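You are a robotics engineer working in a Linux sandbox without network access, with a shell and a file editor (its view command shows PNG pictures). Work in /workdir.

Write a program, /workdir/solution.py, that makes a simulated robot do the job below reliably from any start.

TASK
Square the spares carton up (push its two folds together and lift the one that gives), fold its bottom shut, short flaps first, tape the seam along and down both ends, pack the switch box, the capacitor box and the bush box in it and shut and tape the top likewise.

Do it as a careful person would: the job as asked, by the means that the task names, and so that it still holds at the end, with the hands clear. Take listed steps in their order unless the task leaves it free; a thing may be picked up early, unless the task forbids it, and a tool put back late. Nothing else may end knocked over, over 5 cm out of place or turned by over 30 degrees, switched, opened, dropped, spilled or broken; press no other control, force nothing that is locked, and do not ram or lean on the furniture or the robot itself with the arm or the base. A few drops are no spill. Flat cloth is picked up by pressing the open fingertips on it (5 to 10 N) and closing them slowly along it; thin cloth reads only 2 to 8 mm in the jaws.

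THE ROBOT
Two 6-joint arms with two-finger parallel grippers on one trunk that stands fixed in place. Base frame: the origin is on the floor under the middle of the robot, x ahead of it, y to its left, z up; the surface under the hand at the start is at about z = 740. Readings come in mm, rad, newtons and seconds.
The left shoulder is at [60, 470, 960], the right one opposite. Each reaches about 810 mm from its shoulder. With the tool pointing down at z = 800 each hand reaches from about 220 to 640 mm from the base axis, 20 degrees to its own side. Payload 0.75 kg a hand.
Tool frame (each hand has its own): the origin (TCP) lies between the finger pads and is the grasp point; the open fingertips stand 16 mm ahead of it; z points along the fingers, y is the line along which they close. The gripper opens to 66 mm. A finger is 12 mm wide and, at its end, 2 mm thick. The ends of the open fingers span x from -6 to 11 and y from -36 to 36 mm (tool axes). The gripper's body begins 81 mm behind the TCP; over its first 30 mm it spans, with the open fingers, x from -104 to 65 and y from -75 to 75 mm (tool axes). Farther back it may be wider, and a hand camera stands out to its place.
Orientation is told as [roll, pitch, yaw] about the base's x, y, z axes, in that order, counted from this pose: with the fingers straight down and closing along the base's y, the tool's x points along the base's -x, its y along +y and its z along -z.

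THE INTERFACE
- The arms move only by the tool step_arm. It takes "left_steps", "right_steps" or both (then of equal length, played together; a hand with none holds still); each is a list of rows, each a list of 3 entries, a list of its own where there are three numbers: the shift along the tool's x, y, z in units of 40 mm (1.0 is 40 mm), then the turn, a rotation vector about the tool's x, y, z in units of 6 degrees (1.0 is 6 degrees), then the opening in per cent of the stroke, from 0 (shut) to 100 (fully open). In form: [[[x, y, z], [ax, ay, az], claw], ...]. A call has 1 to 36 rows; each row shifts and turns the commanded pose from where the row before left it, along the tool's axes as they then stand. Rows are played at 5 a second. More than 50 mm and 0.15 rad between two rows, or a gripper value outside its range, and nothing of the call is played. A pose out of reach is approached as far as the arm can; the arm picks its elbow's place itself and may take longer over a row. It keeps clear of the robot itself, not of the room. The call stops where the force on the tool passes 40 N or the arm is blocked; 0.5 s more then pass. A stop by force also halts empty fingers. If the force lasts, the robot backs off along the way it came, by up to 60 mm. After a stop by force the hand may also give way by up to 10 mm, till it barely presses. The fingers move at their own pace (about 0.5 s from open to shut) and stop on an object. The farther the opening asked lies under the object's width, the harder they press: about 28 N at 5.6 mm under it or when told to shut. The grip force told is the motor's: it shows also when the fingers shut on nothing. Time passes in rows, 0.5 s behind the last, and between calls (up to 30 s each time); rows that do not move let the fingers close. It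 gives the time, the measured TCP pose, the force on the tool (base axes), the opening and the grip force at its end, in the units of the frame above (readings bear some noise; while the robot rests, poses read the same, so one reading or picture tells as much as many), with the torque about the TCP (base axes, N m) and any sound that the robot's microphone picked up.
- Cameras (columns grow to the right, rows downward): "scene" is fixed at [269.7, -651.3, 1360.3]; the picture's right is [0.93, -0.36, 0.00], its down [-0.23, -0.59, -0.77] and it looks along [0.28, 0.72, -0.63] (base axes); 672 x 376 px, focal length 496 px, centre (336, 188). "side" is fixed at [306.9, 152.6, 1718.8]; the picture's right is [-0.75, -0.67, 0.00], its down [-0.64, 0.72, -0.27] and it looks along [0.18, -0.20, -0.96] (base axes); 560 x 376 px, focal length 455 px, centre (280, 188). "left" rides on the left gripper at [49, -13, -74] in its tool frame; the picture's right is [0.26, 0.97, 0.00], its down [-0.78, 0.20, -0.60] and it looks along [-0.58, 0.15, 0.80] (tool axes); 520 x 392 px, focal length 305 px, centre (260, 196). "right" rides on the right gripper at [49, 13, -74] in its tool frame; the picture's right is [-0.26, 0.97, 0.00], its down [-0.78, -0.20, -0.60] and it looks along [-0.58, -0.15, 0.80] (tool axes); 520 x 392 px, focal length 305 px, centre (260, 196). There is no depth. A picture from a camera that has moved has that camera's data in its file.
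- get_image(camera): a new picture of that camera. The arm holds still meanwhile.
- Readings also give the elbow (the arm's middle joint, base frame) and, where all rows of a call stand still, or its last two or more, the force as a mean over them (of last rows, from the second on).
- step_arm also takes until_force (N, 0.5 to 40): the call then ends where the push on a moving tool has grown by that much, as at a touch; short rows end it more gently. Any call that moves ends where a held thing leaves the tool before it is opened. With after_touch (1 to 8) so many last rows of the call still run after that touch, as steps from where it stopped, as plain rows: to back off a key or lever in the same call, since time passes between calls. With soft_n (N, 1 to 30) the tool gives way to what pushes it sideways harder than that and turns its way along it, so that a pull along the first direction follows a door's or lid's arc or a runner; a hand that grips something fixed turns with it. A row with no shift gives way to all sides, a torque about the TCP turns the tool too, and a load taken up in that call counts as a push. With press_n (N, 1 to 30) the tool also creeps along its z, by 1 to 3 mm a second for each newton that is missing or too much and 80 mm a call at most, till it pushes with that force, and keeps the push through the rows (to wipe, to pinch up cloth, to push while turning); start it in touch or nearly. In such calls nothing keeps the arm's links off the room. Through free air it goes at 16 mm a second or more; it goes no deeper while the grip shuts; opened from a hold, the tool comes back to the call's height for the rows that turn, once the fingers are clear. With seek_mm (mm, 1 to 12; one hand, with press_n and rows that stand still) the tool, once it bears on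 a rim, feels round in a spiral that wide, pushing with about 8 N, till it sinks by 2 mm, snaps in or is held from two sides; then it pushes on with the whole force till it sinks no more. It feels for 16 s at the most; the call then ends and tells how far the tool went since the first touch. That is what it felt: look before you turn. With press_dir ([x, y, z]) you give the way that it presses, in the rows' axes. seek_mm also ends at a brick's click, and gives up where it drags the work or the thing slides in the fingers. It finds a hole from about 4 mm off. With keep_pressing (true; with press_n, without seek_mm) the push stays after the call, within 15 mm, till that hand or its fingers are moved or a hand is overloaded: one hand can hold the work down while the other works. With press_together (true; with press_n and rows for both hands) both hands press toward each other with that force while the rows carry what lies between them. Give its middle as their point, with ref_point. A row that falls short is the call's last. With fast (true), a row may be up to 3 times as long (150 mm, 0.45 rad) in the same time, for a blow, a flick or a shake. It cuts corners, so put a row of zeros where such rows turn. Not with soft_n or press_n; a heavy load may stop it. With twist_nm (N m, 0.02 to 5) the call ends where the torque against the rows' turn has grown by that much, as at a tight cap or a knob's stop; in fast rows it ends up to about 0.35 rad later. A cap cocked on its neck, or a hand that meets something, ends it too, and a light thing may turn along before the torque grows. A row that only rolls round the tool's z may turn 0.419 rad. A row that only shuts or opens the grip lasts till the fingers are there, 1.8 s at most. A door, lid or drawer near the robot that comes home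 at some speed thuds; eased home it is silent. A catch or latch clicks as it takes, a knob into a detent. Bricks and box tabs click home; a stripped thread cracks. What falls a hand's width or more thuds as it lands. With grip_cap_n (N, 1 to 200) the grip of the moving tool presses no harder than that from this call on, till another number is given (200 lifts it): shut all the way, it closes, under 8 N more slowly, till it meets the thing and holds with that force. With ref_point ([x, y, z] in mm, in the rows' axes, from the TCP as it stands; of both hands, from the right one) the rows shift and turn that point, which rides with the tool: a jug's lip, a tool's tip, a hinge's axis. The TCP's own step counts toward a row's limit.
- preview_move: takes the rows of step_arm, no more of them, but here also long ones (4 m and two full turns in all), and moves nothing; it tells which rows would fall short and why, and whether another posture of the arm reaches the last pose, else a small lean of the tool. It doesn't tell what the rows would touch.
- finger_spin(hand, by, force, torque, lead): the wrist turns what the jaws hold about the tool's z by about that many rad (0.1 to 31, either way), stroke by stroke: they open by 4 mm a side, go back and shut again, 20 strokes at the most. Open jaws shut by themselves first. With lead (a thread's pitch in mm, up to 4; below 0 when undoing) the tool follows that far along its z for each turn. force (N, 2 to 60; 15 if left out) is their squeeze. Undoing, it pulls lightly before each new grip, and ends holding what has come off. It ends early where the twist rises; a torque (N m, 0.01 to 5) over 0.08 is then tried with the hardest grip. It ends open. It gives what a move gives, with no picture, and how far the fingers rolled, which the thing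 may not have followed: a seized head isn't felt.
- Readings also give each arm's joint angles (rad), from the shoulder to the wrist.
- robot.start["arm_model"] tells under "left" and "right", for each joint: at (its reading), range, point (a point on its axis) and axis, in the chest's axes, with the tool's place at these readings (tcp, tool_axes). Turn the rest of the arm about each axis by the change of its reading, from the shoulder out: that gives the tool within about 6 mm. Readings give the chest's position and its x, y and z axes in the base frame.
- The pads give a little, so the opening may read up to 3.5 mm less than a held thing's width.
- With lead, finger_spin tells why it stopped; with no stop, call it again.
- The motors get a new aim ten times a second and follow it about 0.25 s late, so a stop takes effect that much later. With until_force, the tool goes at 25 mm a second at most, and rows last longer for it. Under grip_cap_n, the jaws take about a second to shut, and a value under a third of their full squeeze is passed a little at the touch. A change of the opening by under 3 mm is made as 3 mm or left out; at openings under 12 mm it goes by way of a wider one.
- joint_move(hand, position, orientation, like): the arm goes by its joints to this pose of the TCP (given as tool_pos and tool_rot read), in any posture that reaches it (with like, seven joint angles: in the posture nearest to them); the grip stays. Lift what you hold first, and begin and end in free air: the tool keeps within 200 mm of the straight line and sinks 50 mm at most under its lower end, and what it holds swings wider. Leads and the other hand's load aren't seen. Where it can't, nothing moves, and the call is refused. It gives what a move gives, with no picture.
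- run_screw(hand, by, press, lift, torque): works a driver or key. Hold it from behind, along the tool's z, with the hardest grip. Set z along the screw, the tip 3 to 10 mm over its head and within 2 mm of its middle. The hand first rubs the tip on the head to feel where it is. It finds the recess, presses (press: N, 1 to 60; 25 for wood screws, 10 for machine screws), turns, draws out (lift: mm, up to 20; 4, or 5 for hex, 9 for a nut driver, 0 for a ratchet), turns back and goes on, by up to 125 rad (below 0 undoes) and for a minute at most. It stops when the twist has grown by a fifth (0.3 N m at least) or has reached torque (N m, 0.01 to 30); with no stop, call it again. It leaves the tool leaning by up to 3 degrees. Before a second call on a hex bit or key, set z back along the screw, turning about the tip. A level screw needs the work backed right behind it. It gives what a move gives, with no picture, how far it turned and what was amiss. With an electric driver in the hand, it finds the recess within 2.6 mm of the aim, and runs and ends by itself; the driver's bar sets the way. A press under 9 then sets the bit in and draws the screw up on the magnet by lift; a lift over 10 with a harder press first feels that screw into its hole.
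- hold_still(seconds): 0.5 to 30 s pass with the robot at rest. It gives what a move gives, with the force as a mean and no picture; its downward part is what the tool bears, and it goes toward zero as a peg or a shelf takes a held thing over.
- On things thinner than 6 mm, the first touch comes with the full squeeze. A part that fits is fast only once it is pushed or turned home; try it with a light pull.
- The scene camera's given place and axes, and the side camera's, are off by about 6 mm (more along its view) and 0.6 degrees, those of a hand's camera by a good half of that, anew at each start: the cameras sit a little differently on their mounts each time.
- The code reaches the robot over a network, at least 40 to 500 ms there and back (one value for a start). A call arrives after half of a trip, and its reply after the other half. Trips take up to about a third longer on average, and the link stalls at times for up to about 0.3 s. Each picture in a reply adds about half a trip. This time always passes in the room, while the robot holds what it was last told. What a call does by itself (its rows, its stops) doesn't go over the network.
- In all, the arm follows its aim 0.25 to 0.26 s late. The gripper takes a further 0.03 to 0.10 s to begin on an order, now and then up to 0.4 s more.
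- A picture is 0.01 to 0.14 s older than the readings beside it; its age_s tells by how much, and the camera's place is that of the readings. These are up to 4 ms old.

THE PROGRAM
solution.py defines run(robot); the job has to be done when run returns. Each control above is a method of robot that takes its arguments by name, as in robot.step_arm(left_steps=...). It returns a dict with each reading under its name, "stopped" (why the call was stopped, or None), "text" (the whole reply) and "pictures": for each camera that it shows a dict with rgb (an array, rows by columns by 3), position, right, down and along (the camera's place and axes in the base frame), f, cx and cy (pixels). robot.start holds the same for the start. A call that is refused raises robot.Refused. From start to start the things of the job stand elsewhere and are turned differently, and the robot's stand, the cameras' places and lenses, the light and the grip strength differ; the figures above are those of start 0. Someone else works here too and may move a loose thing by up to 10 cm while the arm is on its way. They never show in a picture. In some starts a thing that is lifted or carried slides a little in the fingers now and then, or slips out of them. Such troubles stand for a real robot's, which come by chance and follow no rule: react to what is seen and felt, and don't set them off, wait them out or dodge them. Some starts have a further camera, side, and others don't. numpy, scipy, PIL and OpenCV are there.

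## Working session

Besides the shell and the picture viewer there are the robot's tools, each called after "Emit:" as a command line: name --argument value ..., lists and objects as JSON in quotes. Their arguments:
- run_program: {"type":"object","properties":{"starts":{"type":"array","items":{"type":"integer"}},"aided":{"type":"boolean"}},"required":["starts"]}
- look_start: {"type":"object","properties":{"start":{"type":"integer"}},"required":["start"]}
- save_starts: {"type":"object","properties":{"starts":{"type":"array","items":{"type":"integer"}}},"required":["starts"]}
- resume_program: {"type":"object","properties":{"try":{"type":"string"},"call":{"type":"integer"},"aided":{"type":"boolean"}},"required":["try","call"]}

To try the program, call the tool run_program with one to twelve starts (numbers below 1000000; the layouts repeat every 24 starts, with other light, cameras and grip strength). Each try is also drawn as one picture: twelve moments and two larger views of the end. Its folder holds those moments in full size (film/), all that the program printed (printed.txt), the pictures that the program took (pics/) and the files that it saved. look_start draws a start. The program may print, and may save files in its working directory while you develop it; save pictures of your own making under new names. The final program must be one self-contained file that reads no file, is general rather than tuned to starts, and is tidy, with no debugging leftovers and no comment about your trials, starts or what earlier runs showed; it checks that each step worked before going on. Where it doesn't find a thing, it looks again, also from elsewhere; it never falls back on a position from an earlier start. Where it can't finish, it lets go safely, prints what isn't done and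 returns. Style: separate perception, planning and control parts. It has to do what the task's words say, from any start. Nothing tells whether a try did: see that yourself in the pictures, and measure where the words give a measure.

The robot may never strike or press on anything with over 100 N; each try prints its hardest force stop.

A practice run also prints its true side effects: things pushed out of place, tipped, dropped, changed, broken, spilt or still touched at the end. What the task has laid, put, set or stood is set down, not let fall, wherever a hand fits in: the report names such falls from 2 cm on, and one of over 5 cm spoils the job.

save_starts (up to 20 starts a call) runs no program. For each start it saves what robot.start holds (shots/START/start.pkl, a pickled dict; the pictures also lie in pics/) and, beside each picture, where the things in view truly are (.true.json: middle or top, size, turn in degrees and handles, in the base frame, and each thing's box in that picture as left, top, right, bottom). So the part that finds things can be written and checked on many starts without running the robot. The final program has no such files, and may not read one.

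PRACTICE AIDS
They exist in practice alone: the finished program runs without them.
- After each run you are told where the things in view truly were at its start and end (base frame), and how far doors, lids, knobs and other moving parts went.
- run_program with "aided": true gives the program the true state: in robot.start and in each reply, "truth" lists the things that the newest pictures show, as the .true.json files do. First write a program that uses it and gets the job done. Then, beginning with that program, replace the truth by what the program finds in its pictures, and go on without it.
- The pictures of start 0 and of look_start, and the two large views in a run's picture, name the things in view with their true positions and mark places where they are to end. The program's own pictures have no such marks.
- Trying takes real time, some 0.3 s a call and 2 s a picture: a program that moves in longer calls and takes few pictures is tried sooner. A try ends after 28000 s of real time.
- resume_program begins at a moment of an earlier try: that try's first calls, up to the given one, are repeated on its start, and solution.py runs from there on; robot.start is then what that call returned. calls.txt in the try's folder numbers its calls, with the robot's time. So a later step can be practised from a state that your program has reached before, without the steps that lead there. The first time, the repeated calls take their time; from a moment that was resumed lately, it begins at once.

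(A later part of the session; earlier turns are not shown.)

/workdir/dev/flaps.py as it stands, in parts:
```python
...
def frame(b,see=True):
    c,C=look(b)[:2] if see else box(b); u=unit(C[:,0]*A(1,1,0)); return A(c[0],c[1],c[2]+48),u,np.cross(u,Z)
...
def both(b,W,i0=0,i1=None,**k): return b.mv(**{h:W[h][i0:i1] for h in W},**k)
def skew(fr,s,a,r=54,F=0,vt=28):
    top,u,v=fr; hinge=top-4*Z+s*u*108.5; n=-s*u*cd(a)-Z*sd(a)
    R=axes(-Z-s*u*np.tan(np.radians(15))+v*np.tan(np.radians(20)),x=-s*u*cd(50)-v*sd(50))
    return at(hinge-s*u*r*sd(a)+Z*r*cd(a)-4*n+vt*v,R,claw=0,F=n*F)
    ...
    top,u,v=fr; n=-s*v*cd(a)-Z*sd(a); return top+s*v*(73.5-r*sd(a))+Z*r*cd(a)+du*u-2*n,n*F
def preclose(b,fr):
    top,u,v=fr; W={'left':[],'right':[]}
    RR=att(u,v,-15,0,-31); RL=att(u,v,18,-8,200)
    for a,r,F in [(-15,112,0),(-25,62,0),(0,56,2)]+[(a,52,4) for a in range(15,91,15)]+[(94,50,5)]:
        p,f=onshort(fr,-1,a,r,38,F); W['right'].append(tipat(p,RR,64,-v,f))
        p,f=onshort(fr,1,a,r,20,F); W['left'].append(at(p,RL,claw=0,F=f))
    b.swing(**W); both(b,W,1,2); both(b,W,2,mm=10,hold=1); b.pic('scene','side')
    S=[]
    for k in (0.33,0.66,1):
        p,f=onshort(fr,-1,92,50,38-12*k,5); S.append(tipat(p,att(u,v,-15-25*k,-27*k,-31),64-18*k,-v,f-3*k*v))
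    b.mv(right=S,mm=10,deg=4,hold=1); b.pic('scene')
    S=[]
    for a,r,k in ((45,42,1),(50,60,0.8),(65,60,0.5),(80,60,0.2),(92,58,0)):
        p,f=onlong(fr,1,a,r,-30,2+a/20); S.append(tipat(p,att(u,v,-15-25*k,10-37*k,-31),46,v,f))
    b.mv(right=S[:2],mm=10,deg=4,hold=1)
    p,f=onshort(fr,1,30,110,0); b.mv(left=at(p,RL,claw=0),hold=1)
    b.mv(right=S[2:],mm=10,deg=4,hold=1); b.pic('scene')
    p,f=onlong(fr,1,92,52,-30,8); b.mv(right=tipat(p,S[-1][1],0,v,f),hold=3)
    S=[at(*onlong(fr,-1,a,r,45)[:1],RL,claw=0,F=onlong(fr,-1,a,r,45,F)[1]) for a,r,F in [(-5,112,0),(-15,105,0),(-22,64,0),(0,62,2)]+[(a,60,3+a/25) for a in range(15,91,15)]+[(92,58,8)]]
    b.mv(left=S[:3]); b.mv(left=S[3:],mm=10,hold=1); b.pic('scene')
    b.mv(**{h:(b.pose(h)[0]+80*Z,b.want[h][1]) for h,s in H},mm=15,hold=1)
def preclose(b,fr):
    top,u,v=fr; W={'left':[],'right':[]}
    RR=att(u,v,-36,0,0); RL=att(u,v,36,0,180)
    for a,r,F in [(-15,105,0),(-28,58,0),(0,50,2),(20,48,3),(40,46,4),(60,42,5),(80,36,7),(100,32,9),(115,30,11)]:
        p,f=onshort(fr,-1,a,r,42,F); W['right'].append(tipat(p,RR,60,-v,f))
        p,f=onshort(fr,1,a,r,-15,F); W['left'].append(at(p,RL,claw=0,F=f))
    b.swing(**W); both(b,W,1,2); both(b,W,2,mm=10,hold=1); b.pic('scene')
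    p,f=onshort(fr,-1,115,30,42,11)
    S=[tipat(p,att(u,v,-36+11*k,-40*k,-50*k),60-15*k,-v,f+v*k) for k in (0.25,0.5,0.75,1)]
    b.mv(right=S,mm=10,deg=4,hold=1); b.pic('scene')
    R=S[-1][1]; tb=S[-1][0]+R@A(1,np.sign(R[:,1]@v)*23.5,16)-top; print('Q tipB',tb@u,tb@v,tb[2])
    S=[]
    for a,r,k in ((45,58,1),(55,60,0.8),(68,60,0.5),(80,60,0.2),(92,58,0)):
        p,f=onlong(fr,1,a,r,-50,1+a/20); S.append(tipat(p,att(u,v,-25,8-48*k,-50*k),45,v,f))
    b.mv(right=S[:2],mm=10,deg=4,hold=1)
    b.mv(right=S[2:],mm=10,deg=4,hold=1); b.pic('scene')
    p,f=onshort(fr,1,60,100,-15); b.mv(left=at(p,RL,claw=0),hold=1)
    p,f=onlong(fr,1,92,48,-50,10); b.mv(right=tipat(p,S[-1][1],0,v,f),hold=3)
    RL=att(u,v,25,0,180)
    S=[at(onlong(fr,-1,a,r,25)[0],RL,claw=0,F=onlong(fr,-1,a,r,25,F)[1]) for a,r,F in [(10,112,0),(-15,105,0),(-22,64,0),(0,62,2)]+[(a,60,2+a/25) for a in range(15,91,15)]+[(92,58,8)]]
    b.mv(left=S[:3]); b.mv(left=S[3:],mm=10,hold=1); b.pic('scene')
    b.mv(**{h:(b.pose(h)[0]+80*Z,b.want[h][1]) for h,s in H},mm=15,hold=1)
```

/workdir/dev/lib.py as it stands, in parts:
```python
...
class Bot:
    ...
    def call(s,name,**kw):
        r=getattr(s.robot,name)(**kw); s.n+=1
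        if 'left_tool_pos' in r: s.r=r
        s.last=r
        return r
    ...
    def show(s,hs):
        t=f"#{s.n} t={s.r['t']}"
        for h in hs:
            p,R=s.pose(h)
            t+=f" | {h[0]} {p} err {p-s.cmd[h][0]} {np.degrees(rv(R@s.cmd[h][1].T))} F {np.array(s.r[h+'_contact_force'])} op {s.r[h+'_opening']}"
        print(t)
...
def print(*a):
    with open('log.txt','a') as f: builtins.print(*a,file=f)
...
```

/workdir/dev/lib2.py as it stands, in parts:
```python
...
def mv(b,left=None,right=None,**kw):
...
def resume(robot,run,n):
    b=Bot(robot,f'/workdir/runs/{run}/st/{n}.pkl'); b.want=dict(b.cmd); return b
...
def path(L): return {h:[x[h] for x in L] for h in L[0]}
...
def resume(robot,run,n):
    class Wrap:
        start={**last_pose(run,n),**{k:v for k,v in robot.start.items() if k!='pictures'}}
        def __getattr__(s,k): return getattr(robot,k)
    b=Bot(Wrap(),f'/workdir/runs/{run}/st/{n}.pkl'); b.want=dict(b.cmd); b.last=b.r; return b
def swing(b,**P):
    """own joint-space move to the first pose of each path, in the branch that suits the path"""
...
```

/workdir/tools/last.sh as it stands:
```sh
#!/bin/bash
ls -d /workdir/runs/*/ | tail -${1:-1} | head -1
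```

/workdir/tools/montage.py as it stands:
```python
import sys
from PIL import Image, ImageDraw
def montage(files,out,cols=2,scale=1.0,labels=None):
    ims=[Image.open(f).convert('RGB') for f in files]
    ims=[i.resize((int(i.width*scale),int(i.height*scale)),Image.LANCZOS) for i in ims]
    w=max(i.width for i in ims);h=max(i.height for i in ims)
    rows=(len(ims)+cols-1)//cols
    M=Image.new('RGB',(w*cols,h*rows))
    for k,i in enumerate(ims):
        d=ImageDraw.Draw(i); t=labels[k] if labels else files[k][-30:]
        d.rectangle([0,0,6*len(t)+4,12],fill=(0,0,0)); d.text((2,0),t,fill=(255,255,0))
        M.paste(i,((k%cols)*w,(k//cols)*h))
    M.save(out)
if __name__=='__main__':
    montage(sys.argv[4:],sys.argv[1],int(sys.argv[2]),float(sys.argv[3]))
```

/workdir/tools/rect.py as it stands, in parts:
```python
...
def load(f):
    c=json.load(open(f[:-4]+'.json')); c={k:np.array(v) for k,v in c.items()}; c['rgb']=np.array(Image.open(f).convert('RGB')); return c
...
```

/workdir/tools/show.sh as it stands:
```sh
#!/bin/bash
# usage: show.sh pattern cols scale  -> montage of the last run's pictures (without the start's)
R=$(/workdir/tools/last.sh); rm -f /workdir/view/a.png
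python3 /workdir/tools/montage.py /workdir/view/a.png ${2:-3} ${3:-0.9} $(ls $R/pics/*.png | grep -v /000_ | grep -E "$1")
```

View /workdir/view/a.png

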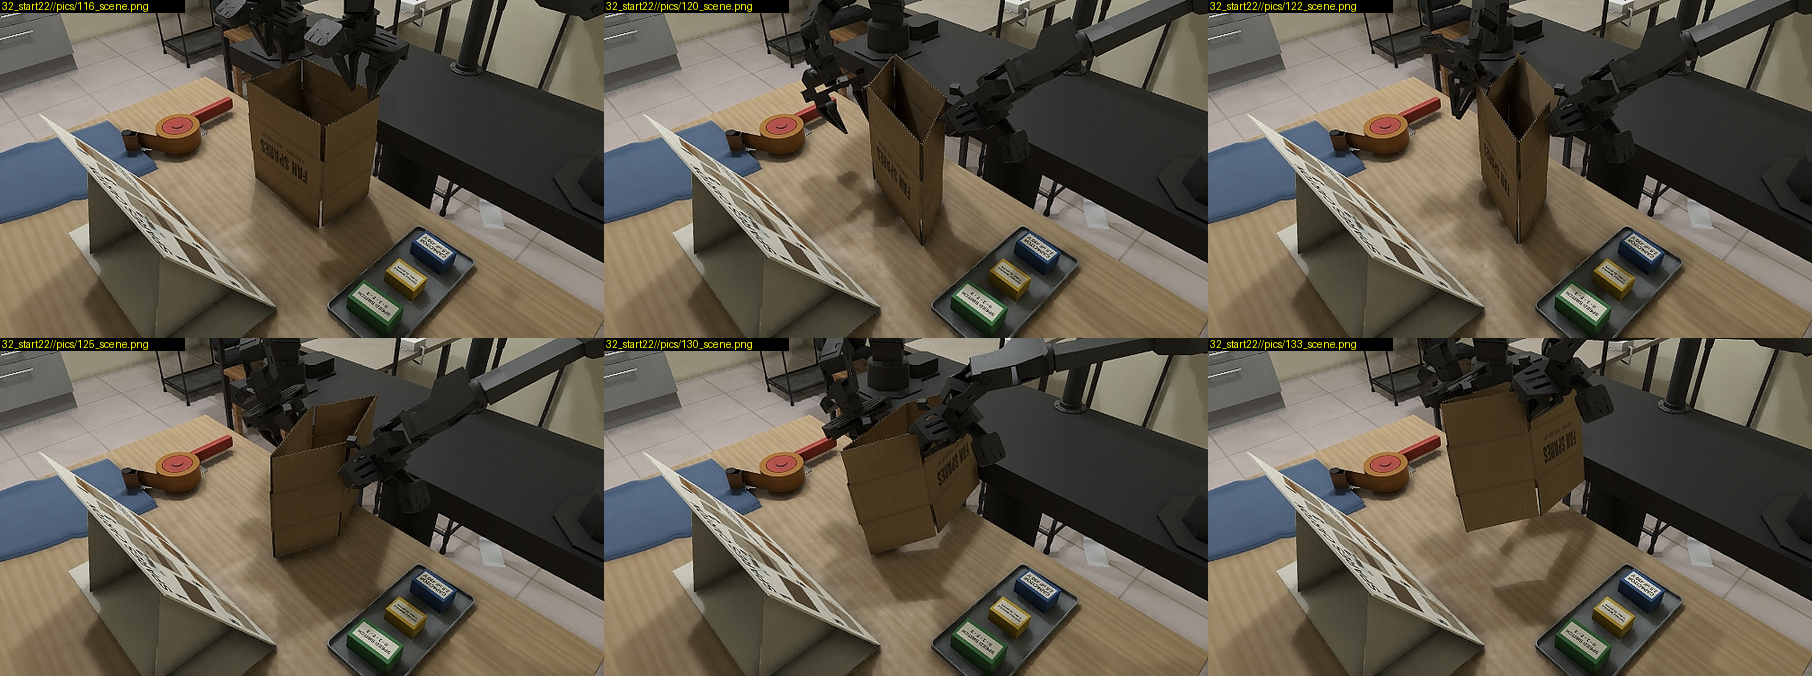

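```bash
cd /workdir; cat runs/029_start22/log.txt | cut -c1-200
cat > solution.py <<'E'
import sys; sys.path.insert(0,'/workdir/dev')
from flaps import *
def run(robot):
    b=resume(robot,'029_start22',94)
    for wait in (0,0,25):
        fr=frame(b)
        W={h:[skew(fr,s,40,90)]+[skew(fr,s,a,52,F) for a,F in [(60,0),(75,1),(90,3),(105,4),(120,6),(135,8),(138,9)]] for h,s in H}
        both(b,W,0,1); both(b,W,1,mm=10,hold=2)
        if wait: b.call('hold_still',seconds=wait)
        b.pic('side'); b.show(['left'])
        b.mv(**{h:W[h][-3::-1] for h in W},mm=15,hold=1)
    frame(b); b.show(['left'])
E
python3 tools/dry.py 029_start22 94 | cut -c1-160
```

```text
   box [380.1 -26.  864. ] yaw -1.3 w [   0.    0. -100.]
Q swing left [0.9 0.5 0.9 0.  1.8 0.9] [ 0.8  0.2  1.5 -0.1  1.1  1.5] margin 0.58
Q swing right [0.8 0.4 1.1 0.  1.7 0.8] [ 0.7  0.   1.7 -0.1  1.   1.5] margin 0.5
#85 |l [ 405  116 1028] e[-1 -3 -5] F[ 3 -3  0] |r [ 399 -169 1029] e[ 0  4 -4] F[2 3 0] || [303, -26, 864] y-92 t90 w91.7 B[1 0 1 1] T[3 0 -0 0]
#86 |l [408 115 984] e[ 1 -1  7] F[0 0 2] |r [ 400 -168  982] e[1 1 5] F[0 0 0] || [303, -26, 864] y-92 t90 w91.7 B[1 0 1 1] T[3 0 -0 0]
#87 |l [405  35 925] e[ 1  3 -1] F[-1  1  4] |r [404 -89 925] e[ 2 -4 -1] F[ 1 -1  3] || [306, -29, 864] y-91 t90 w89.8 B[1 0 87 94] T[3 2 -0 0]
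#88 |l [406  45 888] e[2 0 0] F[-1 -2  2] |r [ 403 -101  888] e[ 2 -3  0] F[1 3 4] || [306, -29, 864] y-91 t90 w89.8 B[1 0 126 135] T[3 2 -0 0]
#89 |l [406  49 883] e[ 1 -5 -1] F[  3 -12   6] |r [ 403 -102  886] e[2 5 2] F[ 2 11  9] || [306, -29, 864] y-91 t90 w89.8 B[1 0 132 136] T[3 2 -0 0]
#92 |l [ 403   48 1020] e[ -2  -2 -12] F[-1 -1 -2] |r [ 399 -102 1021] e[ -2   2 -11] F[ 0  0 -2] || [304, -29, 864] y-92 t90 w89.3 B[1 0 73 76] T[4 1 -0 0]
   box [381.3 -31.5 864. ] yaw -1.6 w [   0.4   -0.  -100. ]
#97 #98 #99 #100 #103 #104 #105 #106 #109 #110 #112 #113 #115 
```

Emit:
resume_program --try "029_start22" --call 94 --aided true

```text
start 22: the program ran to its end; ended at 311 s after 21 calls; force stops 0; side effects: none; picture: runs/033_start22/film.png
truly, at the start (base frame, mm): spares carton middle [452.0, 30.0, 742.0], turned -90.0 degrees; switch box middle [537.0, 285.0, 762.0], turned -87.0 degrees; spares carton inside top [410.0, 30.0, 818.0], turned -90.0 degrees; capacitor box middle [367.0, 285.0, 761.0], turned -93.0 degrees; bush box middle [452.0, 285.0, 759.0], turned -90.0 degrees; spares tray middle [452.0, 285.0, 746.0], turned -90.0 degrees; spares carton back bottom flap middle [366.0, -120.0, 751.0], turned to 0.0 degrees (shut 90.0, open 0.0); spares carton front bottom flap middle [366.0, 30.0, 742.0], turned to 0.0 degrees (shut 90.0, open 0.0); spares carton left bottom flap middle [370.0, 65.0, 748.0], turned to 0.0 degrees (shut 90.0, open 0.0); spares carton back wall middle [452.0, -120.0, 751.0], turned to 178.0 degrees (shut 90.0, open 0.0); spares carton left wall middle [452.0, 65.0, 748.0], turned to 2.0 degrees (shut 90.0, open 0.0); spares carton back top flap middle [539.0, -120.0, 751.0], turned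 to 0.0 degrees (shut 90.0, open 0.0); spares carton front top flap middle [539.0, 30.0, 742.0], turned to 0.0 degrees (shut 90.0, open 0.0); spares carton left top flap middle [535.0, 65.0, 748.0], turned to 0.0 degrees (shut 90.0, open 0.0); leaflet middle [742.0, -45.0, 873.0], turned -90.0 degrees; red tape gun middle [472.0, -375.0, 769.0], turned 0.0 degrees
truly, at the end (base frame, mm): spares carton middle [301.0, -32.0, 864.0], turned -92.0 degrees; switch box middle [537.0, 285.0, 762.0], turned -87.0 degrees; capacitor box middle [367.0, 285.0, 761.0], turned -93.0 degrees; bush box middle [452.0, 285.0, 759.0], turned -90.0 degrees; spares carton right bottom flap middle [376.0, -113.0, 913.0], turned to 82.3 degrees (shut 90.0, open 0.0); spares carton back bottom flap middle [454.0, -45.0, 950.0], turned to 0.0 degrees (shut 90.0, open 0.0); spares carton left bottom flap middle [379.0, 35.0, 911.0], turned to 86.1 degrees (shut 90.0, open 0.0); spares carton front bottom flap middle [301.0, -32.0, 950.0], turned to 1.1 degrees (shut 90.0, open 0.0); spares carton right wall middle [373.0, -150.0, 864.0], turned to 87.5 degrees (shut 90.0, open 0.0); spares carton back wall middle [454.0, -45.0, 864.0], turned to 92.5 degrees (shut 90.0, open 0.0); spares carton left wall middle [382.0, 73.0, 864.0], turned to 87.5 degrees (shut 90.0, open 0.0); spares carton back top flap middle [453.0, -45.0, 778.0], turned to 0.8 degrees (shut 90.0, open 0.0); spares carton left top flap middle [382.0, 73.0, 782.0], turned to -0.2 degrees (shut 90.0, open 0.0); red tape gun middle [472.0, -384.0, 770.0], turned 3.0 degrees; spares tray middle [452.0, 285.0, 746.0], turned -90.0 degrees; leaflet middle [742.0, -45.0, 873.0], turned -90.0 degrees
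truly, parts that move: spares carton back bottom flap turns from 90 (shut) to 0 (open) degrees: 0 at the start, 0 to 0 on the way, 0 at the end; spares carton front bottom flap turns from 90 (shut) to 0 (open) degrees: 0 at the start, 0 to 1.2 on the way, 1.1 at the end; spares carton left bottom flap turns from 90 (shut) to 0 (open) degrees: 0 at the start, 0 to 133.9 on the way, 86.1 at the end; spares carton back wall turns from 90 (shut) to 0 (open) degrees: 178 at the start, 90.7 to 178 on the way, 92.5 at the end; spares carton left wall turns from 90 (shut) to 0 (open) degrees: 2 at the start, 2 to 89.3 on the way, 87.5 at the end; spares carton back top flap turns from 90 (shut) to 0 (open) degrees: 0 at the start, 0 to 1.7 on the way, 0.8 at the end; spares carton front top flap turns from 90 (shut) to 0 (open) degrees: 0 at the start, 0 to 3.9 on the way, 3.9 at the end; spares carton left top flap turns from 90 (shut) to 0 (open) degrees: 0 at the start, -0.2 to 0 on the way, -0.2 at the end
```

```bash
cd /workdir; cat $(tools/last.sh)/log.txt | cut -c1-200
```

```text
   box [381.3 -31.5 864. ] yaw -1.6 w [   0.4   -0.  -100. ]
#97 |l [406  29 996] e[0 3 2] F[-3  4 -2] |r [ 405  -90 1000] e[2 0 6] F[0 0 0] || [304, -29, 864] y-92 t90 w89.3 B[1 0 73 76] T[4 1 -0 0]
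#98 |l [410  48 883] e[ 3  5 -4] F[ 0 -2  3] |r [ 404 -106  890] e[3 0 3] F[ 0  5 10] || [305, -28, 864] y-92 t90 w89.1 B[1 0 133 137] T[4 1 -0 0]
#99 |l [410  48 883] e[ 3  5 -4] F[ 0 -2  3] || [305, -28, 864] y-92 t90 w89.1 B[1 0 133 137] T[4 1 -0 0]
#100 |l [407  28 986] e[ 1  3 -8] F[-1  0 -2] |r [403 -92 983] e[  1  -3 -11] F[-1  0 -2] || [303, -29, 864] y-92 t90 w88.3 B[1 0 76 80] T[4 1 -0 0]
   box [379.8 -33.9 864. ] yaw -2.2 w [   0.4   -0.1 -100. ]
#103 |l [406  26 989] e[ 2  3 -5] F[-1  2 -2] |r [403 -92 986] e[ 2  0 -8] F[ 3  3 -1] || [303, -29, 864] y-92 t90 w88.3 B[1 0 76 80] T[4 1 -0 0]
#104 |l [409  45 882] e[ 4  6 -4] F[ 0 -3  3] |r [ 402 -109  889] e[2 1 3] F[-1  6  9] || [304, -29, 864] y-92 t90 w88.3 B[1 0 133 137] T[4 1 -0 0]
#105 |l [409  45 882] e[ 4  6 -4] F[ 0 -3  3] || [304, -29, 864] y-92 t90 w88.3 B[1 0 133 137] T[4 1 -0 0]
#106 |l [407  26 985] e[ 3  4 -9] F[-1  1 -1] |r [401 -95 983] e[  1  -3 -11] F[ 0  0 -2] || [302, -30, 864] y-92 t90 w87.6 B[1 0 78 81] T[4 1 -0 0]
   box [378.8 -35.8 864. ] yaw -2.4 w [   0.4   -0.2 -100. ]
#109 |l [406  24 986] e[ 2  3 -8] F[ 0  1 -2] |r [401 -95 986] e[ 2 -1 -8] F[2 2 0] || [302, -30, 864] y-92 t90 w87.6 B[1 0 78 81] T[4 1 -0 0]
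#110 |l [408  44 884] e[ 4  6 -3] F[ 0 -2  3] |r [ 400 -111  889] e[2 0 3] F[ 0  5 10] || [303, -30, 864] y-92 t90 w87.7 B[1 0 133 137] T[4 2 -0 0]
#112 |l [409  44 883] e[ 4  6 -4] F[ 0 -3  4] || [304, -30, 864] y-92 t90 w87.7 B[1 0 134 136] T[3 2 -0 0]
#113 |l [406  25 987] e[ 2  4 -7] F[-1  2 -1] |r [399 -98 983] e[  0  -3 -11] F[ 0  0 -1] || [301, -32, 864] y-92 t90 w87.5 B[1 0 86 82] T[4 1 -0 0]
   box [377.6 -38.4 864. ] yaw -3.2 w [   0.3    0.  -100. ]
#115 |l [406  25 987] e[ 2  4 -7] F[-1  2 -1] || [301, -32, 864] y-92 t90 w87.5 B[1 0 86 82] T[4 1 -0 0]
```

```bash
cd /workdir; cat > solution.py <<'E'
import sys; sys.path.insert(0,'/workdir/dev')
from flaps import *
def run(robot):
    b=resume(robot,'029_start22',94)
    for wait in (3,0):
        fr=frame(b); top,u,v=fr
        W={h:[skew(fr,s,40,90)]+[skew(fr,s,a,52,F,vt=24+6*s*(1 if wait else -1)) for a,F in [(60,0),(75,1),(90,3),(105,4),(120,6),(135,8),(138,9)]] for h,s in H}
        both(b,W,0,1); both(b,W,1,mm=10,hold=2)
        for i in range(wait): b.call('hold_still',seconds=30)
        b.pic('side'); b.show(['left'])
        for i in range(-3,-7,-1): b.mv(**{h:W[h][i] for h in W},mm=15,hold=1)
        both(b,W,0,1)
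        b.call('hold_still',seconds=20)
    frame(b); b.show(['left'])
E
python3 tools/dry.py 029_start22 94 | cut -c1-160
```

```text
#97 #98 #102 #103 #104 #105 #106 #107 #111 #112 #113 #114 #115 #116 #117 #118 #121 
```

Emit:
resume_program --try "029_start22" --call 94 --aided true

```text
start 22: the program ran to its end; ended at 415 s after 27 calls; force stops 0; side effects: none; picture: runs/034_start22/film.png
truly, at the start (base frame, mm): spares carton middle [452.0, 30.0, 742.0], turned -90.0 degrees; switch box middle [537.0, 285.0, 762.0], turned -87.0 degrees; spares carton inside top [410.0, 30.0, 818.0], turned -90.0 degrees; capacitor box middle [367.0, 285.0, 761.0], turned -93.0 degrees; bush box middle [452.0, 285.0, 759.0], turned -90.0 degrees; spares tray middle [452.0, 285.0, 746.0], turned -90.0 degrees; spares carton back bottom flap middle [366.0, -120.0, 751.0], turned to 0.0 degrees (shut 90.0, open 0.0); spares carton front bottom flap middle [366.0, 30.0, 742.0], turned to 0.0 degrees (shut 90.0, open 0.0); spares carton left bottom flap middle [370.0, 65.0, 748.0], turned to 0.0 degrees (shut 90.0, open 0.0); spares carton back wall middle [452.0, -120.0, 751.0], turned to 178.0 degrees (shut 90.0, open 0.0); spares carton left wall middle [452.0, 65.0, 748.0], turned to 2.0 degrees (shut 90.0, open 0.0); spares carton back top flap middle [539.0, -120.0, 751.0], turned to 0.0 degrees (shut 90.0, open 0.0); spares carton front top flap middle [539.0, 30.0, 742.0], turned to 0.0 degrees (shut 90.0, open 0.0); spares carton left top flap middle [535.0, 65.0, 748.0], turned to 0.0 degrees (shut 90.0, open 0.0); leaflet middle [742.0, -45.0, 873.0], turned -90.0 degrees; red tape gun middle [472.0, -375.0, 769.0], turned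 0.0 degrees
truly, at the end (base frame, mm): spares carton middle [302.0, -32.0, 864.0], turned -92.0 degrees; switch box middle [537.0, 285.0, 762.0], turned -87.0 degrees; capacitor box middle [367.0, 285.0, 761.0], turned -93.0 degrees; bush box middle [452.0, 285.0, 759.0], turned -90.0 degrees; spares carton right bottom flap middle [377.0, -111.0, 913.0], turned to 82.6 degrees (shut 90.0, open 0.0); spares carton back bottom flap middle [456.0, -43.0, 950.0], turned to 0.0 degrees (shut 90.0, open 0.0); spares carton left bottom flap middle [381.0, 37.0, 914.0], turned to 80.8 degrees (shut 90.0, open 0.0); spares carton front bottom flap middle [303.0, -32.0, 950.0], turned to 1.0 degrees (shut 90.0, open 0.0); spares carton right wall middle [374.0, -149.0, 864.0], turned to 88.1 degrees (shut 90.0, open 0.0); spares carton back wall middle [456.0, -43.0, 864.0], turned to 91.9 degrees (shut 90.0, open 0.0); spares carton left wall middle [384.0, 74.0, 864.0], turned to 88.1 degrees (shut 90.0, open 0.0); spares carton left top flap middle [384.0, 75.0, 782.0], turned to -0.2 degrees (shut 90.0, open 0.0); spares carton back top flap middle [455.0, -43.0, 778.0], turned to 0.9 degrees (shut 90.0, open 0.0); red tape gun middle [472.0, -384.0, 770.0], turned 3.0 degrees; leaflet middle [742.0, -45.0, 873.0], turned -90.0 degrees; spares tray middle [452.0, 285.0, 746.0], turned -90.0 degrees
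truly, parts that move: spares carton back bottom flap turns from 90 (shut) to 0 (open) degrees: 0 at the start, 0 to 0 on the way, 0 at the end; spares carton front bottom flap turns from 90 (shut) to 0 (open) degrees: 0 at the start, 0 to 1.2 on the way, 1 at the end; spares carton left bottom flap turns from 90 (shut) to 0 (open) degrees: 0 at the start, 0 to 133.6 on the way, 80.8 at the end; spares carton back wall turns from 90 (shut) to 0 (open) degrees: 178 at the start, 90.3 to 178 on the way, 91.9 at the end; spares carton left wall turns from 90 (shut) to 0 (open) degrees: 2 at the start, 2 to 89.7 on the way, 88.1 at the end; spares carton back top flap turns from 90 (shut) to 0 (open) degrees: 0 at the start, 0 to 1.3 on the way, 0.9 at the end; spares carton front top flap turns from 90 (shut) to 0 (open) degrees: 0 at the start, 0 to 4.1 on the way, 3.9 at the end; spares carton left top flap turns from 90 (shut) to 0 (open) degrees: 0 at the start, -0.2 to 0 on the way, -0.2 at the end
```

```bash
cd /workdir; cat $(tools/last.sh)/log.txt | cut -c1-200
```

```text
   box [381.3 -31.5 864. ] yaw -1.6 w [   0.4   -0.  -100. ]
#97 |l [406  29 996] e[0 3 2] F[-3  4 -2] |r [ 405  -90 1000] e[2 0 6] F[0 0 0] || [304, -29, 864] y-92 t90 w89.3 B[1 0 73 76] T[4 1 -0 0]
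#98 |l [413  46 884] e[ 4  4 -3] F[-1 -2  3] |r [ 394 -106  889] e[3 1 3] F[ 0  5 10] || [305, -29, 864] y-92 t90 w89.5 B[1 0 132 137] T[4 1 -0 0]
#102 |l [413  47 882] e[ 5  5 -5] F[ 0 -4  4] || [305, -30, 864] y-92 t90 w89.7 B[1 0 134 137] T[3 1 -0 0]
#103 |l [412  41 893] e[ 4  8 -7] F[-2  1  1] |r [ 394 -104  895] e[ 2 -7 -5] F[-2 -1  1] || [304, -31, 864] y-92 t90 w89.7 B[1 0 122 130] T[4 1 -0 0]
#104 |l [411  36 905] e[ 4  7 -8] F[-1  2  1] |r [393 -99 904] e[ 1 -6 -9] F[ 1 -2  0] || [304, -31, 864] y-92 t90 w89.6 B[1 0 107 119] T[4 1 -0 0]
#105 |l [409  33 913] e[  1   5 -14] F[ 1 -1 -1] |r [392 -96 913] e[ -1  -4 -14] F[ 2  0 -1] || [303, -31, 864] y-92 t90 w89.3 B[1 0 99 108] T[4 0 -0 0]
#106 |l [408  34 926] e[  0   3 -14] F[ 0  0 -2] |r [391 -98 929] e[ -2  -2 -11] F[ 0  0 -2] || [303, -31, 864] y-92 t90 w89.2 B[1 0 86 91] T[4 0 -0 0]
#107 |l [408  28 982] e[  2   3 -13] F[ 1  0 -2] |r [399 -89 982] e[ -3   1 -12] F[ 0  0 -2] || [303, -31, 864] y-92 t90 w89.2 B[1 0 81 83] T[4 0 -0 0]
   box [379.8 -34.3 864. ] yaw -2.0 w [   0.4    0.2 -100. ]
#111 |l [406  25 988] e[ 1  3 -6] F[ 0  1 -1] |r [400 -90 988] e[ 0  3 -6] F[3 4 0] || [303, -31, 864] y-92 t90 w89.2 B[1 0 81 83] T[4 0 -0 0]
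#112 |l [401  45 882] e[ 5  5 -4] F[ 0 -3  4] |r [ 405 -110  889] e[3 0 2] F[1 7 7] || [304, -31, 864] y-92 t90 w89.3 B[1 0 134 137] T[4 1 -0 0]
#113 |l [401  45 882] e[ 5  5 -4] F[ 0 -3  4] || [304, -31, 864] y-92 t90 w89.3 B[1 0 134 137] T[3 1 -0 0]
#114 |l [400  39 894] e[ 5  8 -6] F[-2  3  1] |r [ 404 -108  895] e[ 2 -7 -5] F[0 0 2] || [304, -31, 864] y-92 t90 w88.9 B[1 0 120 130] T[4 1 -0 0]
#115 |l [399  33 905] e[ 4  7 -8] F[-1  2  0] |r [ 402 -102  903] e[  0  -6 -10] F[ 0 -1  1] || [304, -32, 864] y-92 t90 w88.8 B[1 0 107 119] T[4 1 -0 0]
#116 |l [396  30 913] e[  2   4 -14] F[ 0  0 -2] |r [ 402 -100  913] e[  0  -4 -13] F[ 0  1 -1] || [302, -32, 864] y-92 t90 w88.2 B[1 0 98 107] T[4 1 -0 0]
#117 |l [395  30 927] e[  0   2 -13] F[ 1  0 -1] |r [ 402 -100  930] e[ -1  -2 -10] F[ 2  2 -1] || [302, -32, 864] y-92 t90 w88.1 B[1 0 86 90] T[4 1 -0 0]
#118 |l [402  21 982] e[ -3  -1 -12] F[ 0  0 -2] |r [401 -95 983] e[  1  -2 -11] F[ 0  0 -2] || [302, -32, 864] y-92 t90 w88.1 B[1 0 81 83] T[4 1 -0 0]
   box [379.3 -37.3 864. ] yaw -3.0 w [   0.4    0.1 -100. ]
#121 |l [403  21 988] e[-1 -1 -6] F[1 0 0] || [302, -32, 864] y-92 t90 w88.1 B[1 0 81 83] T[4 1 -0 0]
```

```bash
cd /workdir
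ls runs/032_start22/film runs/032_start22/pics | head -60; tail -22 runs/032_start22/calls.txt | cut -c1-150; cat dev/geo.py dev/shape.py
```

```text
runs/032_start22/film:
00_233s.png
01_238s.png
02_238s.png
03_248s.png
04_253s.png
05_253s.png
06_260s.png
07_260s.png
08_271s.png
09_274s.png
10_274s.png
11_274s.png

runs/032_start22/pics:
115_side.json
115_side.png
116_scene.json
116_scene.png
120_scene.json
120_scene.png
122_scene.json
122_scene.png
125_scene.json
125_scene.png
130_scene.json
130_scene.png
132_side.json
132_side.png
133_scene.json
133_scene.png
80 235.1 s step_arm
81 236.4 s step_arm
82 237.9 s step_arm
83 238.1 s get_image
84 238.5 s get_image
85 242.5 s step_arm
86 243.8 s step_arm
87 247.9 s step_arm
88 248.2 s get_image
89 253.0 s step_arm
90 253.2 s get_image
91 255.9 s step_arm
92 260.1 s step_arm
93 260.3 s get_image
94 262.3 s step_arm
95 264.0 s step_arm
96 266.1 s step_arm
97 270.4 s step_arm
98 270.6 s get_image
99 273.4 s step_arm
100 273.6 s get_image
101 273.9 s get_image
from lib2 import *
from shape import body,boxdist
from scipy.optimize import differential_evolution as DE
BODY={h:body(h) for h in ('left','right')}
def finger(sign,w):
    k=np.linspace(0,1,17); P=[]
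    for kk in k:
        for x in (-6-12*kk,1,8+14*kk):
            for y in (w/2,w/2+2+24*min(kk*1.5,1)): P.append((x,sign*y,16-97*kk))
    return np.array(P)
def plates(fr,ang,walls=True):
    """(origin, axes, lo, hi) of flaps; ang=(far,near,left,right)"""
    top,u,v=fr; out={}
    for name,a,o,n,e,half,L in (('far',ang[0],top+73.5*v,v,u,107,74),('near',ang[1],top-73.5*v,-v,u,107,74),('left',ang[2],top+108.5*u-4*Z,u,v,69,71),('right',ang[3],top-108.5*u-4*Z,-u,v,69,71)):
        r=Z*cd(a)-n*sd(a); out[name]=(o,np.column_stack([e,r,np.cross(e,r)]),(-half,0,-1.5),(half,L,1.5))
        if walls: out[name+' wall']=(o,np.column_stack([e,Z,np.cross(e,Z)]),(-half,-92,-1.5),(half,0,1.5))
    return out
def dist(P,pl): return boxdist((P-pl[0])@pl[1],pl[2],pl[3])
def clear(P,pls,skip=()): return min(dist(P,pl) for k,pl in pls.items() if k not in skip)
def place(P,p,R): return P@R.T+p
def att(u,v,lu,lv,psi): return axes(-Z-u*np.tan(np.radians(lu))-v*np.tan(np.radians(lv)),x=u*cd(psi)+v*sd(psi))
def reach(h,p,R):
    qs,room=ARM[h].iks(p,R); return min(room/3,max(min(margin(q),abs(q[4])-0.1) for q in qs)*60)
import numpy as np
def block(x0,x1,y0,y1,z0,z1,st=8):
    g=[np.linspace(a,b,max(2,int(abs(b-a)/st)+2)) for a,b in ((x0,x1),(y0,y1),(z0,z1))]
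    P=np.stack(np.meshgrid(*g),-1).reshape(-1,3)
    return P[np.any([(P[:,i]==g[i][0])|(P[:,i]==g[i][-1]) for i in range(3)],0)]
def body(h):
    cy=-13 if h=='left' else 13
    return np.vstack([block(-20,20,-75,75,-111,-81),block(-20,20,-50,50,-140,-111),block(-25,25,-30,30,-215,-140),block(-110,-60,-22,22,-138,-85),block(-62,-20,-20,20,-150,-112),block(35,65,cy-12,cy+12,-95,-70)])
def fingers(gap=0):
    P=[]
    for z in np.linspace(16,-81,14):
        k=(16-z)/97
        for x in (-6-16*k,6+16*k):
            for y in (gap/2+2+26*k,-(gap/2+2+26*k)): P.append((x,y,z))
    return np.array(P)
def boxdist(P,lo,hi):
    d=np.maximum(np.array(lo)-P,P-np.array(hi)); return (np.linalg.norm(np.maximum(d,0),axis=1)+np.minimum(d.max(1),0)).min()
```

```bash
cd /workdir; python3 -c "
from PIL import Image
import glob
fs=['runs/032_start22/film/02_238s.png','runs/032_start22/film/03_248s.png']
ims=[Image.open(f) for f in fs]; print([i.size for i in ims])
W=sum(i.size[0] for i in ims); o=Image.new('RGB',(W,ims[0].size[1]))
x=0
for i in ims: o.paste(i,(x,0)); x+=i.size[0]
o.save('view/a.png')"
```

```text
[(640, 400), (640, 400)]
```

View /workdir/view/a.png

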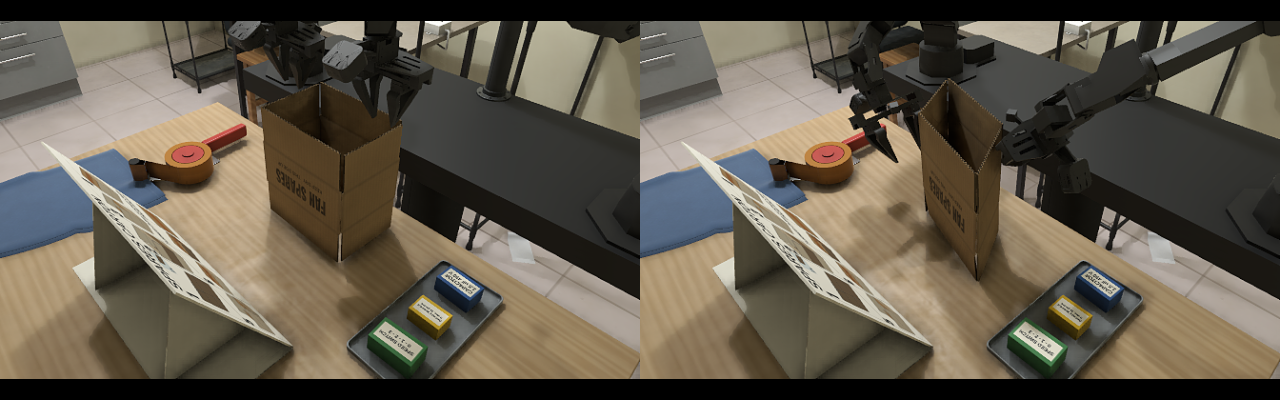

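```bash
cd /workdir; python3 - <<'E'
s=open('dev/flaps.py').read()
i=s.index('def preclose'); j=s.rindex('def preclose')
s=s[:i]+s[j:]
s=s.replace("[(-15,105,0),(-28,58,0),(0,50,2),(20,48,3),(40,46,4),(60,42,5),(80,36,7),(100,32,9),(115,30,11)]","[(5,112,0),(30,50,0),(70,36,1),(80,34,3),(100,32,6),(115,30,8)]")
open('dev/flaps.py','w').write(s)
E
cat > solution.py <<'E'
import sys; sys.path.insert(0,'/workdir/dev')
from flaps import *
def run(robot):
    b=resume(robot,'034_start22',121)
    preclose(b,frame(b)); frame(b); b.show(['left'])
E
python3 tools/dry.py 034_start22 121 | cut -c1-160
```

```text
Traceback (most recent call last):
  File "/workdir/tools/dry.py", line 31, in <module>
    import solution; solution.run(Fake())
                                  ~~~~^^
  File "/workdir/tools/dry.py", line 10, in __init__
    s.start={**last_pose(sys.argv[1],int(sys.argv[2])),**d['r']}; s.r=dict(s.start); s.cmd=dict(d['cmd']); s.worst={}
               ~~~~~~~~~^^^^^^^^^^^^^^^^^^^^^^^^^^^^^^
  File "/workdir/dev/lib2.py", line 94, in last_pose
    while 'left_tool_pos' not in (r:=pickle.load(open(f'/workdir/runs/{run}/st/{n}.pkl','rb'))['r']): n-=1
                                                 ~~~~^^^^^^^^^^^^^^^^^^^^^^^^^^^^^^^^^^^^^^^^
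FileNotFoundError: [Errno 2] No such file or directory: '/workdir/runs/034_start22/st/119.pkl'
```

```bash
cd /workdir; python3 - <<'E'
s=open('dev/lib2.py').read()
s=s.replace("    while 'left_tool_pos' not in (r:=pickle.load(open(f'/workdir/runs/{run}/st/{n}.pkl','rb'))['r']): n-=1","    while not os.path.exists(f:=f'/workdir/runs/{run}/st/{n}.pkl') or 'left_tool_pos' not in (r:=pickle.load(open(f,'rb'))['r']): n-=1")
open('dev/lib2.py','w').write(s)
E
tail -3 runs/034_start22/calls.txt; python3 tools/dry.py 034_start22 121 | cut -c1-160
```

```text
119 414.2 s hold_still
120 414.4 s get_image
121 414.7 s get_image
Q swing left [ 1.   0.4  1.2 -0.1  1.1  1.7] [0.7 0.2 1.5 0.6 1.1 2.1] margin 0.62
Q swing right [ 0.9  0.2  1.5 -0.1  1.   1.7] [0.5 0.2 1.4 0.6 1.2 1.9] margin 0.71
#124 #125 #126 #128 Q tipB -52.81306234691624 64.49393764080675 18.321755180959713
#130 #131 #133 #134 #135 #136 #138 #140 
```

```bash
cd /workdir; python3 - <<'E'
s=open('dev/flaps.py').read()
s=s.replace("b.swing(**W); both(b,W,1,2); both(b,W,2,mm=10,hold=1); b.pic('scene')","b.swing(**W); both(b,W,0,1,hold=2); both(b,W,1,2); both(b,W,2,mm=10,hold=1); b.pic('scene')")
open('dev/flaps.py','w').write(s)
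E
python3 tools/dry.py 034_start22 121 | cut -c1-160
```

```text
Q swing left [ 1.   0.4  1.2 -0.1  1.1  1.7] [0.7 0.2 1.5 0.6 1.1 2.1] margin 0.62
Q swing right [ 0.9  0.2  1.5 -0.1  1.   1.7] [0.5 0.2 1.4 0.6 1.2 1.9] margin 0.71
#124 #125 #126 #127 #129 Q tipB -52.81306234691624 64.49393764080675 18.321755180959713
#131 #132 #134 #135 #136 #137 #139 #141 
```

Emit:
resume_program --try "034_start22" --call 121 --aided true

```text
start 22: the program ran to its end; ended at 449 s after 20 calls; force stops 0; side effects: spares carton back is still touched; spares carton back bottom is still touched; spares carton right bottom is still touched; picture: runs/035_start22/film.png
truly, at the start (base frame, mm): spares carton middle [452.0, 30.0, 742.0], turned -90.0 degrees; switch box middle [537.0, 285.0, 762.0], turned -87.0 degrees; spares carton inside top [410.0, 30.0, 818.0], turned -90.0 degrees; capacitor box middle [367.0, 285.0, 761.0], turned -93.0 degrees; bush box middle [452.0, 285.0, 759.0], turned -90.0 degrees; spares tray middle [452.0, 285.0, 746.0], turned -90.0 degrees; spares carton back bottom flap middle [366.0, -120.0, 751.0], turned to 0.0 degrees (shut 90.0, open 0.0); spares carton front bottom flap middle [366.0, 30.0, 742.0], turned to 0.0 degrees (shut 90.0, open 0.0); spares carton left bottom flap middle [370.0, 65.0, 748.0], turned to 0.0 degrees (shut 90.0, open 0.0); spares carton back wall middle [452.0, -120.0, 751.0], turned to 178.0 degrees (shut 90.0, open 0.0); spares carton left wall middle [452.0, 65.0, 748.0], turned to 2.0 degrees (shut 90.0, open 0.0); spares carton back top flap middle [539.0, -120.0, 751.0], turned to 0.0 degrees (shut 90.0, open 0.0); spares carton front top flap middle [539.0, 30.0, 742.0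], turned to 0.0 degrees (shut 90.0, open 0.0); spares carton left top flap middle [535.0, 65.0, 748.0], turned to 0.0 degrees (shut 90.0, open 0.0); leaflet middle [742.0, -45.0, 873.0], turned -90.0 degrees; red tape gun middle [472.0, -375.0, 769.0], turned 0.0 degrees
truly, at the end (base frame, mm): spares carton middle [237.0, -22.0, 955.0], turned -92.0 degrees; switch box middle [537.0, 285.0, 762.0], turned -87.0 degrees; capacitor box middle [367.0, 285.0, 761.0], turned -93.0 degrees; bush box middle [452.0, 285.0, 759.0], turned -90.0 degrees; spares carton back bottom flap middle [401.0, -24.0, 1012.0], turned to 5.4 degrees (shut 90.0, open 0.0); spares carton back wall middle [389.0, -24.0, 927.0], turned to 88.7 degrees (shut 90.0, open 0.0); spares carton left bottom flap middle [326.0, 51.0, 990.0], turned to 80.5 degrees (shut 90.0, open 0.0); spares carton right bottom flap middle [318.0, -97.0, 985.0], turned to 89.0 degrees (shut 90.0, open 0.0); spares carton left wall middle [317.0, 89.0, 941.0], turned to 91.3 degrees (shut 90.0, open 0.0); spares carton front bottom flap middle [252.0, -22.0, 1040.0], turned to -1.3 degrees (shut 90.0, open 0.0); spares carton back top flap middle [372.0, -23.0, 842.0], turned to 1.4 degrees (shut 90.0, open 0.0); spares carton right top flap middle [294.0, -134.0, 859.0], turned to 0.1 degrees (shut 90.0, open 0.0); spares carton left top flap middle [302.0, 90.0, 860.0], turned to -0.2 degrees (shut 90.0, open 0.0); spares carton front top flap middle [225.0, -21.0, 869.0], turned to 4.3 degrees (shut 90.0, open 0.0); red tape gun middle [472.0, -384.0, 770.0], turned 3.0 degrees; leaflet middle [742.0, -45.0, 873.0], turned -90.0 degrees
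truly, parts that move: spares carton back bottom flap turns from 90 (shut) to 0 (open) degrees: 0 at the start, 0 to 42.6 on the way, 5.4 at the end; spares carton front bottom flap turns from 90 (shut) to 0 (open) degrees: 0 at the start, -1.3 to 1.2 on the way, -1.3 at the end; spares carton left bottom flap turns from 90 (shut) to 0 (open) degrees: 0 at the start, 0 to 133.6 on the way, 80.5 at the end; spares carton back wall turns from 90 (shut) to 0 (open) degrees: 178 at the start, 87.6 to 178 on the way, 88.7 at the end; spares carton left wall turns from 90 (shut) to 0 (open) degrees: 2 at the start, 2 to 92.4 on the way, 91.3 at the end; spares carton back top flap turns from 90 (shut) to 0 (open) degrees: 0 at the start, -1.7 to 10.7 on the way, 1.4 at the end; spares carton front top flap turns from 90 (shut) to 0 (open) degrees: 0 at the start, 0 to 5.9 on the way, 4.3 at the end; spares carton left top flap turns from 90 (shut) to 0 (open) degrees: 0 at the start, -0.2 to 0 on the way, -0.2 at the end
```

```bash
cd /workdir; cat $(tools/last.sh)/log.txt; tools/show.sh scene 3 0.9
```

```text
   box [379.3 -37.3 864. ] yaw -3.0 w [   0.4    0.1 -100. ]
Q swing left [ 1.   0.4  1.2 -0.1  1.1  1.7] [0.7 0.2 1.5 0.6 1.1 2.1] margin 0.62
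Q swing right [ 0.9  0.2  1.5 -0.1  1.   1.7] [0.5 0.2 1.5 0.6 1.1 1.9] margin 0.7
#124 |l [ 370   72 1028] e[ 0 -4 -5] F[ 3 -3  0] |r [ 445 -152 1023] e[-1  2 -9] F[ 1  1 -2] || [302, -32, 864] y-92 t90 w88.1 B[1 0 81 83] T[4 1 -0 0]
#125 |l [ 370   72 1028] e[ 0 -4 -5] F[ 3 -3  0] |r [ 445 -152 1024] e[-1  1 -9] F[ 1  1 -2] || [302, -32, 864] y-92 t90 w88.1 B[1 0 81 83] T[4 1 -0 0]
#126 |l [373  59 973] e[3 0 7] F[1 0 2] |r [ 449 -140  972] e[ 2 -2  6] F[0 0 1] || [302, -32, 864] y-92 t90 w88.1 B[1 0 81 83] T[4 1 -0 0]
#127 |l [371  54 908] e[ 2  2 -3] F[ 1 -2  4] |r [ 447 -132  909] e[ 0 -2 -2] F[0 2 4] || [302, -32, 864] y-92 t90 w88.1 B[1 0 116 126] T[4 0 -0 0]
#129 |r [ 427 -119  923] e[ 7 -7 -3] F[3 2 6] || [299, -35, 864] y-90 t90 w87.0 B[1 43 120 124] T[6 -0 -0 0]
Q tipB -52.81306234691623 64.49393764080672 18.321755180959713
#131 |r [ 376 -105  939] e[-4  1 -8] F[2 0 1] || [262, -9, 863] y-105 t90 w92.4 B[1 25 117 92] T[6 -2 -0 0]
#132 |r [367 -97 925] e[-4 -2 -5] F[-3 -3  2] || [254, 17, 864] y-111 t90 w92.4 B[0 12 111 94] T[6 -1 -0 0]
#134 |l [367  -1 976] e[1 3 1] F[-3  4  0] || [255, 18, 864] y-111 t90 w92.3 B[0 12 88 94] T[6 -1 -0 0]
#135 |r [395 -98 918] e[-7 -2 -9] F[-3 -3  4] || [235, -23, 897] y-91 t105 w91.3 B[0 8 81 90] T[6 6 -0 0]
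#136 |l [286  -2 992] e[ 4 -2  7] F[ 1 -2  4] || [235, -23, 890] y-91 t102 w91.2 B[-1 7 80 90] T[6 11 -0 0]
#137 |l [367  -3 920] e[ 1  2 -6] F[1 0 1] || [236, -23, 895] y-91 t104 w91.2 B[-1 8 80 90] T[6 7 -0 0]
#139 |l [366  -4 988] e[ -1  -1 -12] F[ 0  0 -2] |r [396 -98 985] e[  0  -1 -12] F[ 1  1 -3] || [238, -21, 953] y-92 t100 w91.3 B[-1 5 80 89] T[6 1 -0 0]
   box [313.1 -22.6 940.6] yaw -1.7 w [-18.1   0.8 -98.3]
#141 |l [366  -4 988] e[ -1  -1 -12] F[ 0  0 -2] || [238, -22, 955] y-92 t101 w91.3 B[-1 5 80 89] T[4 1 -0 0]
```

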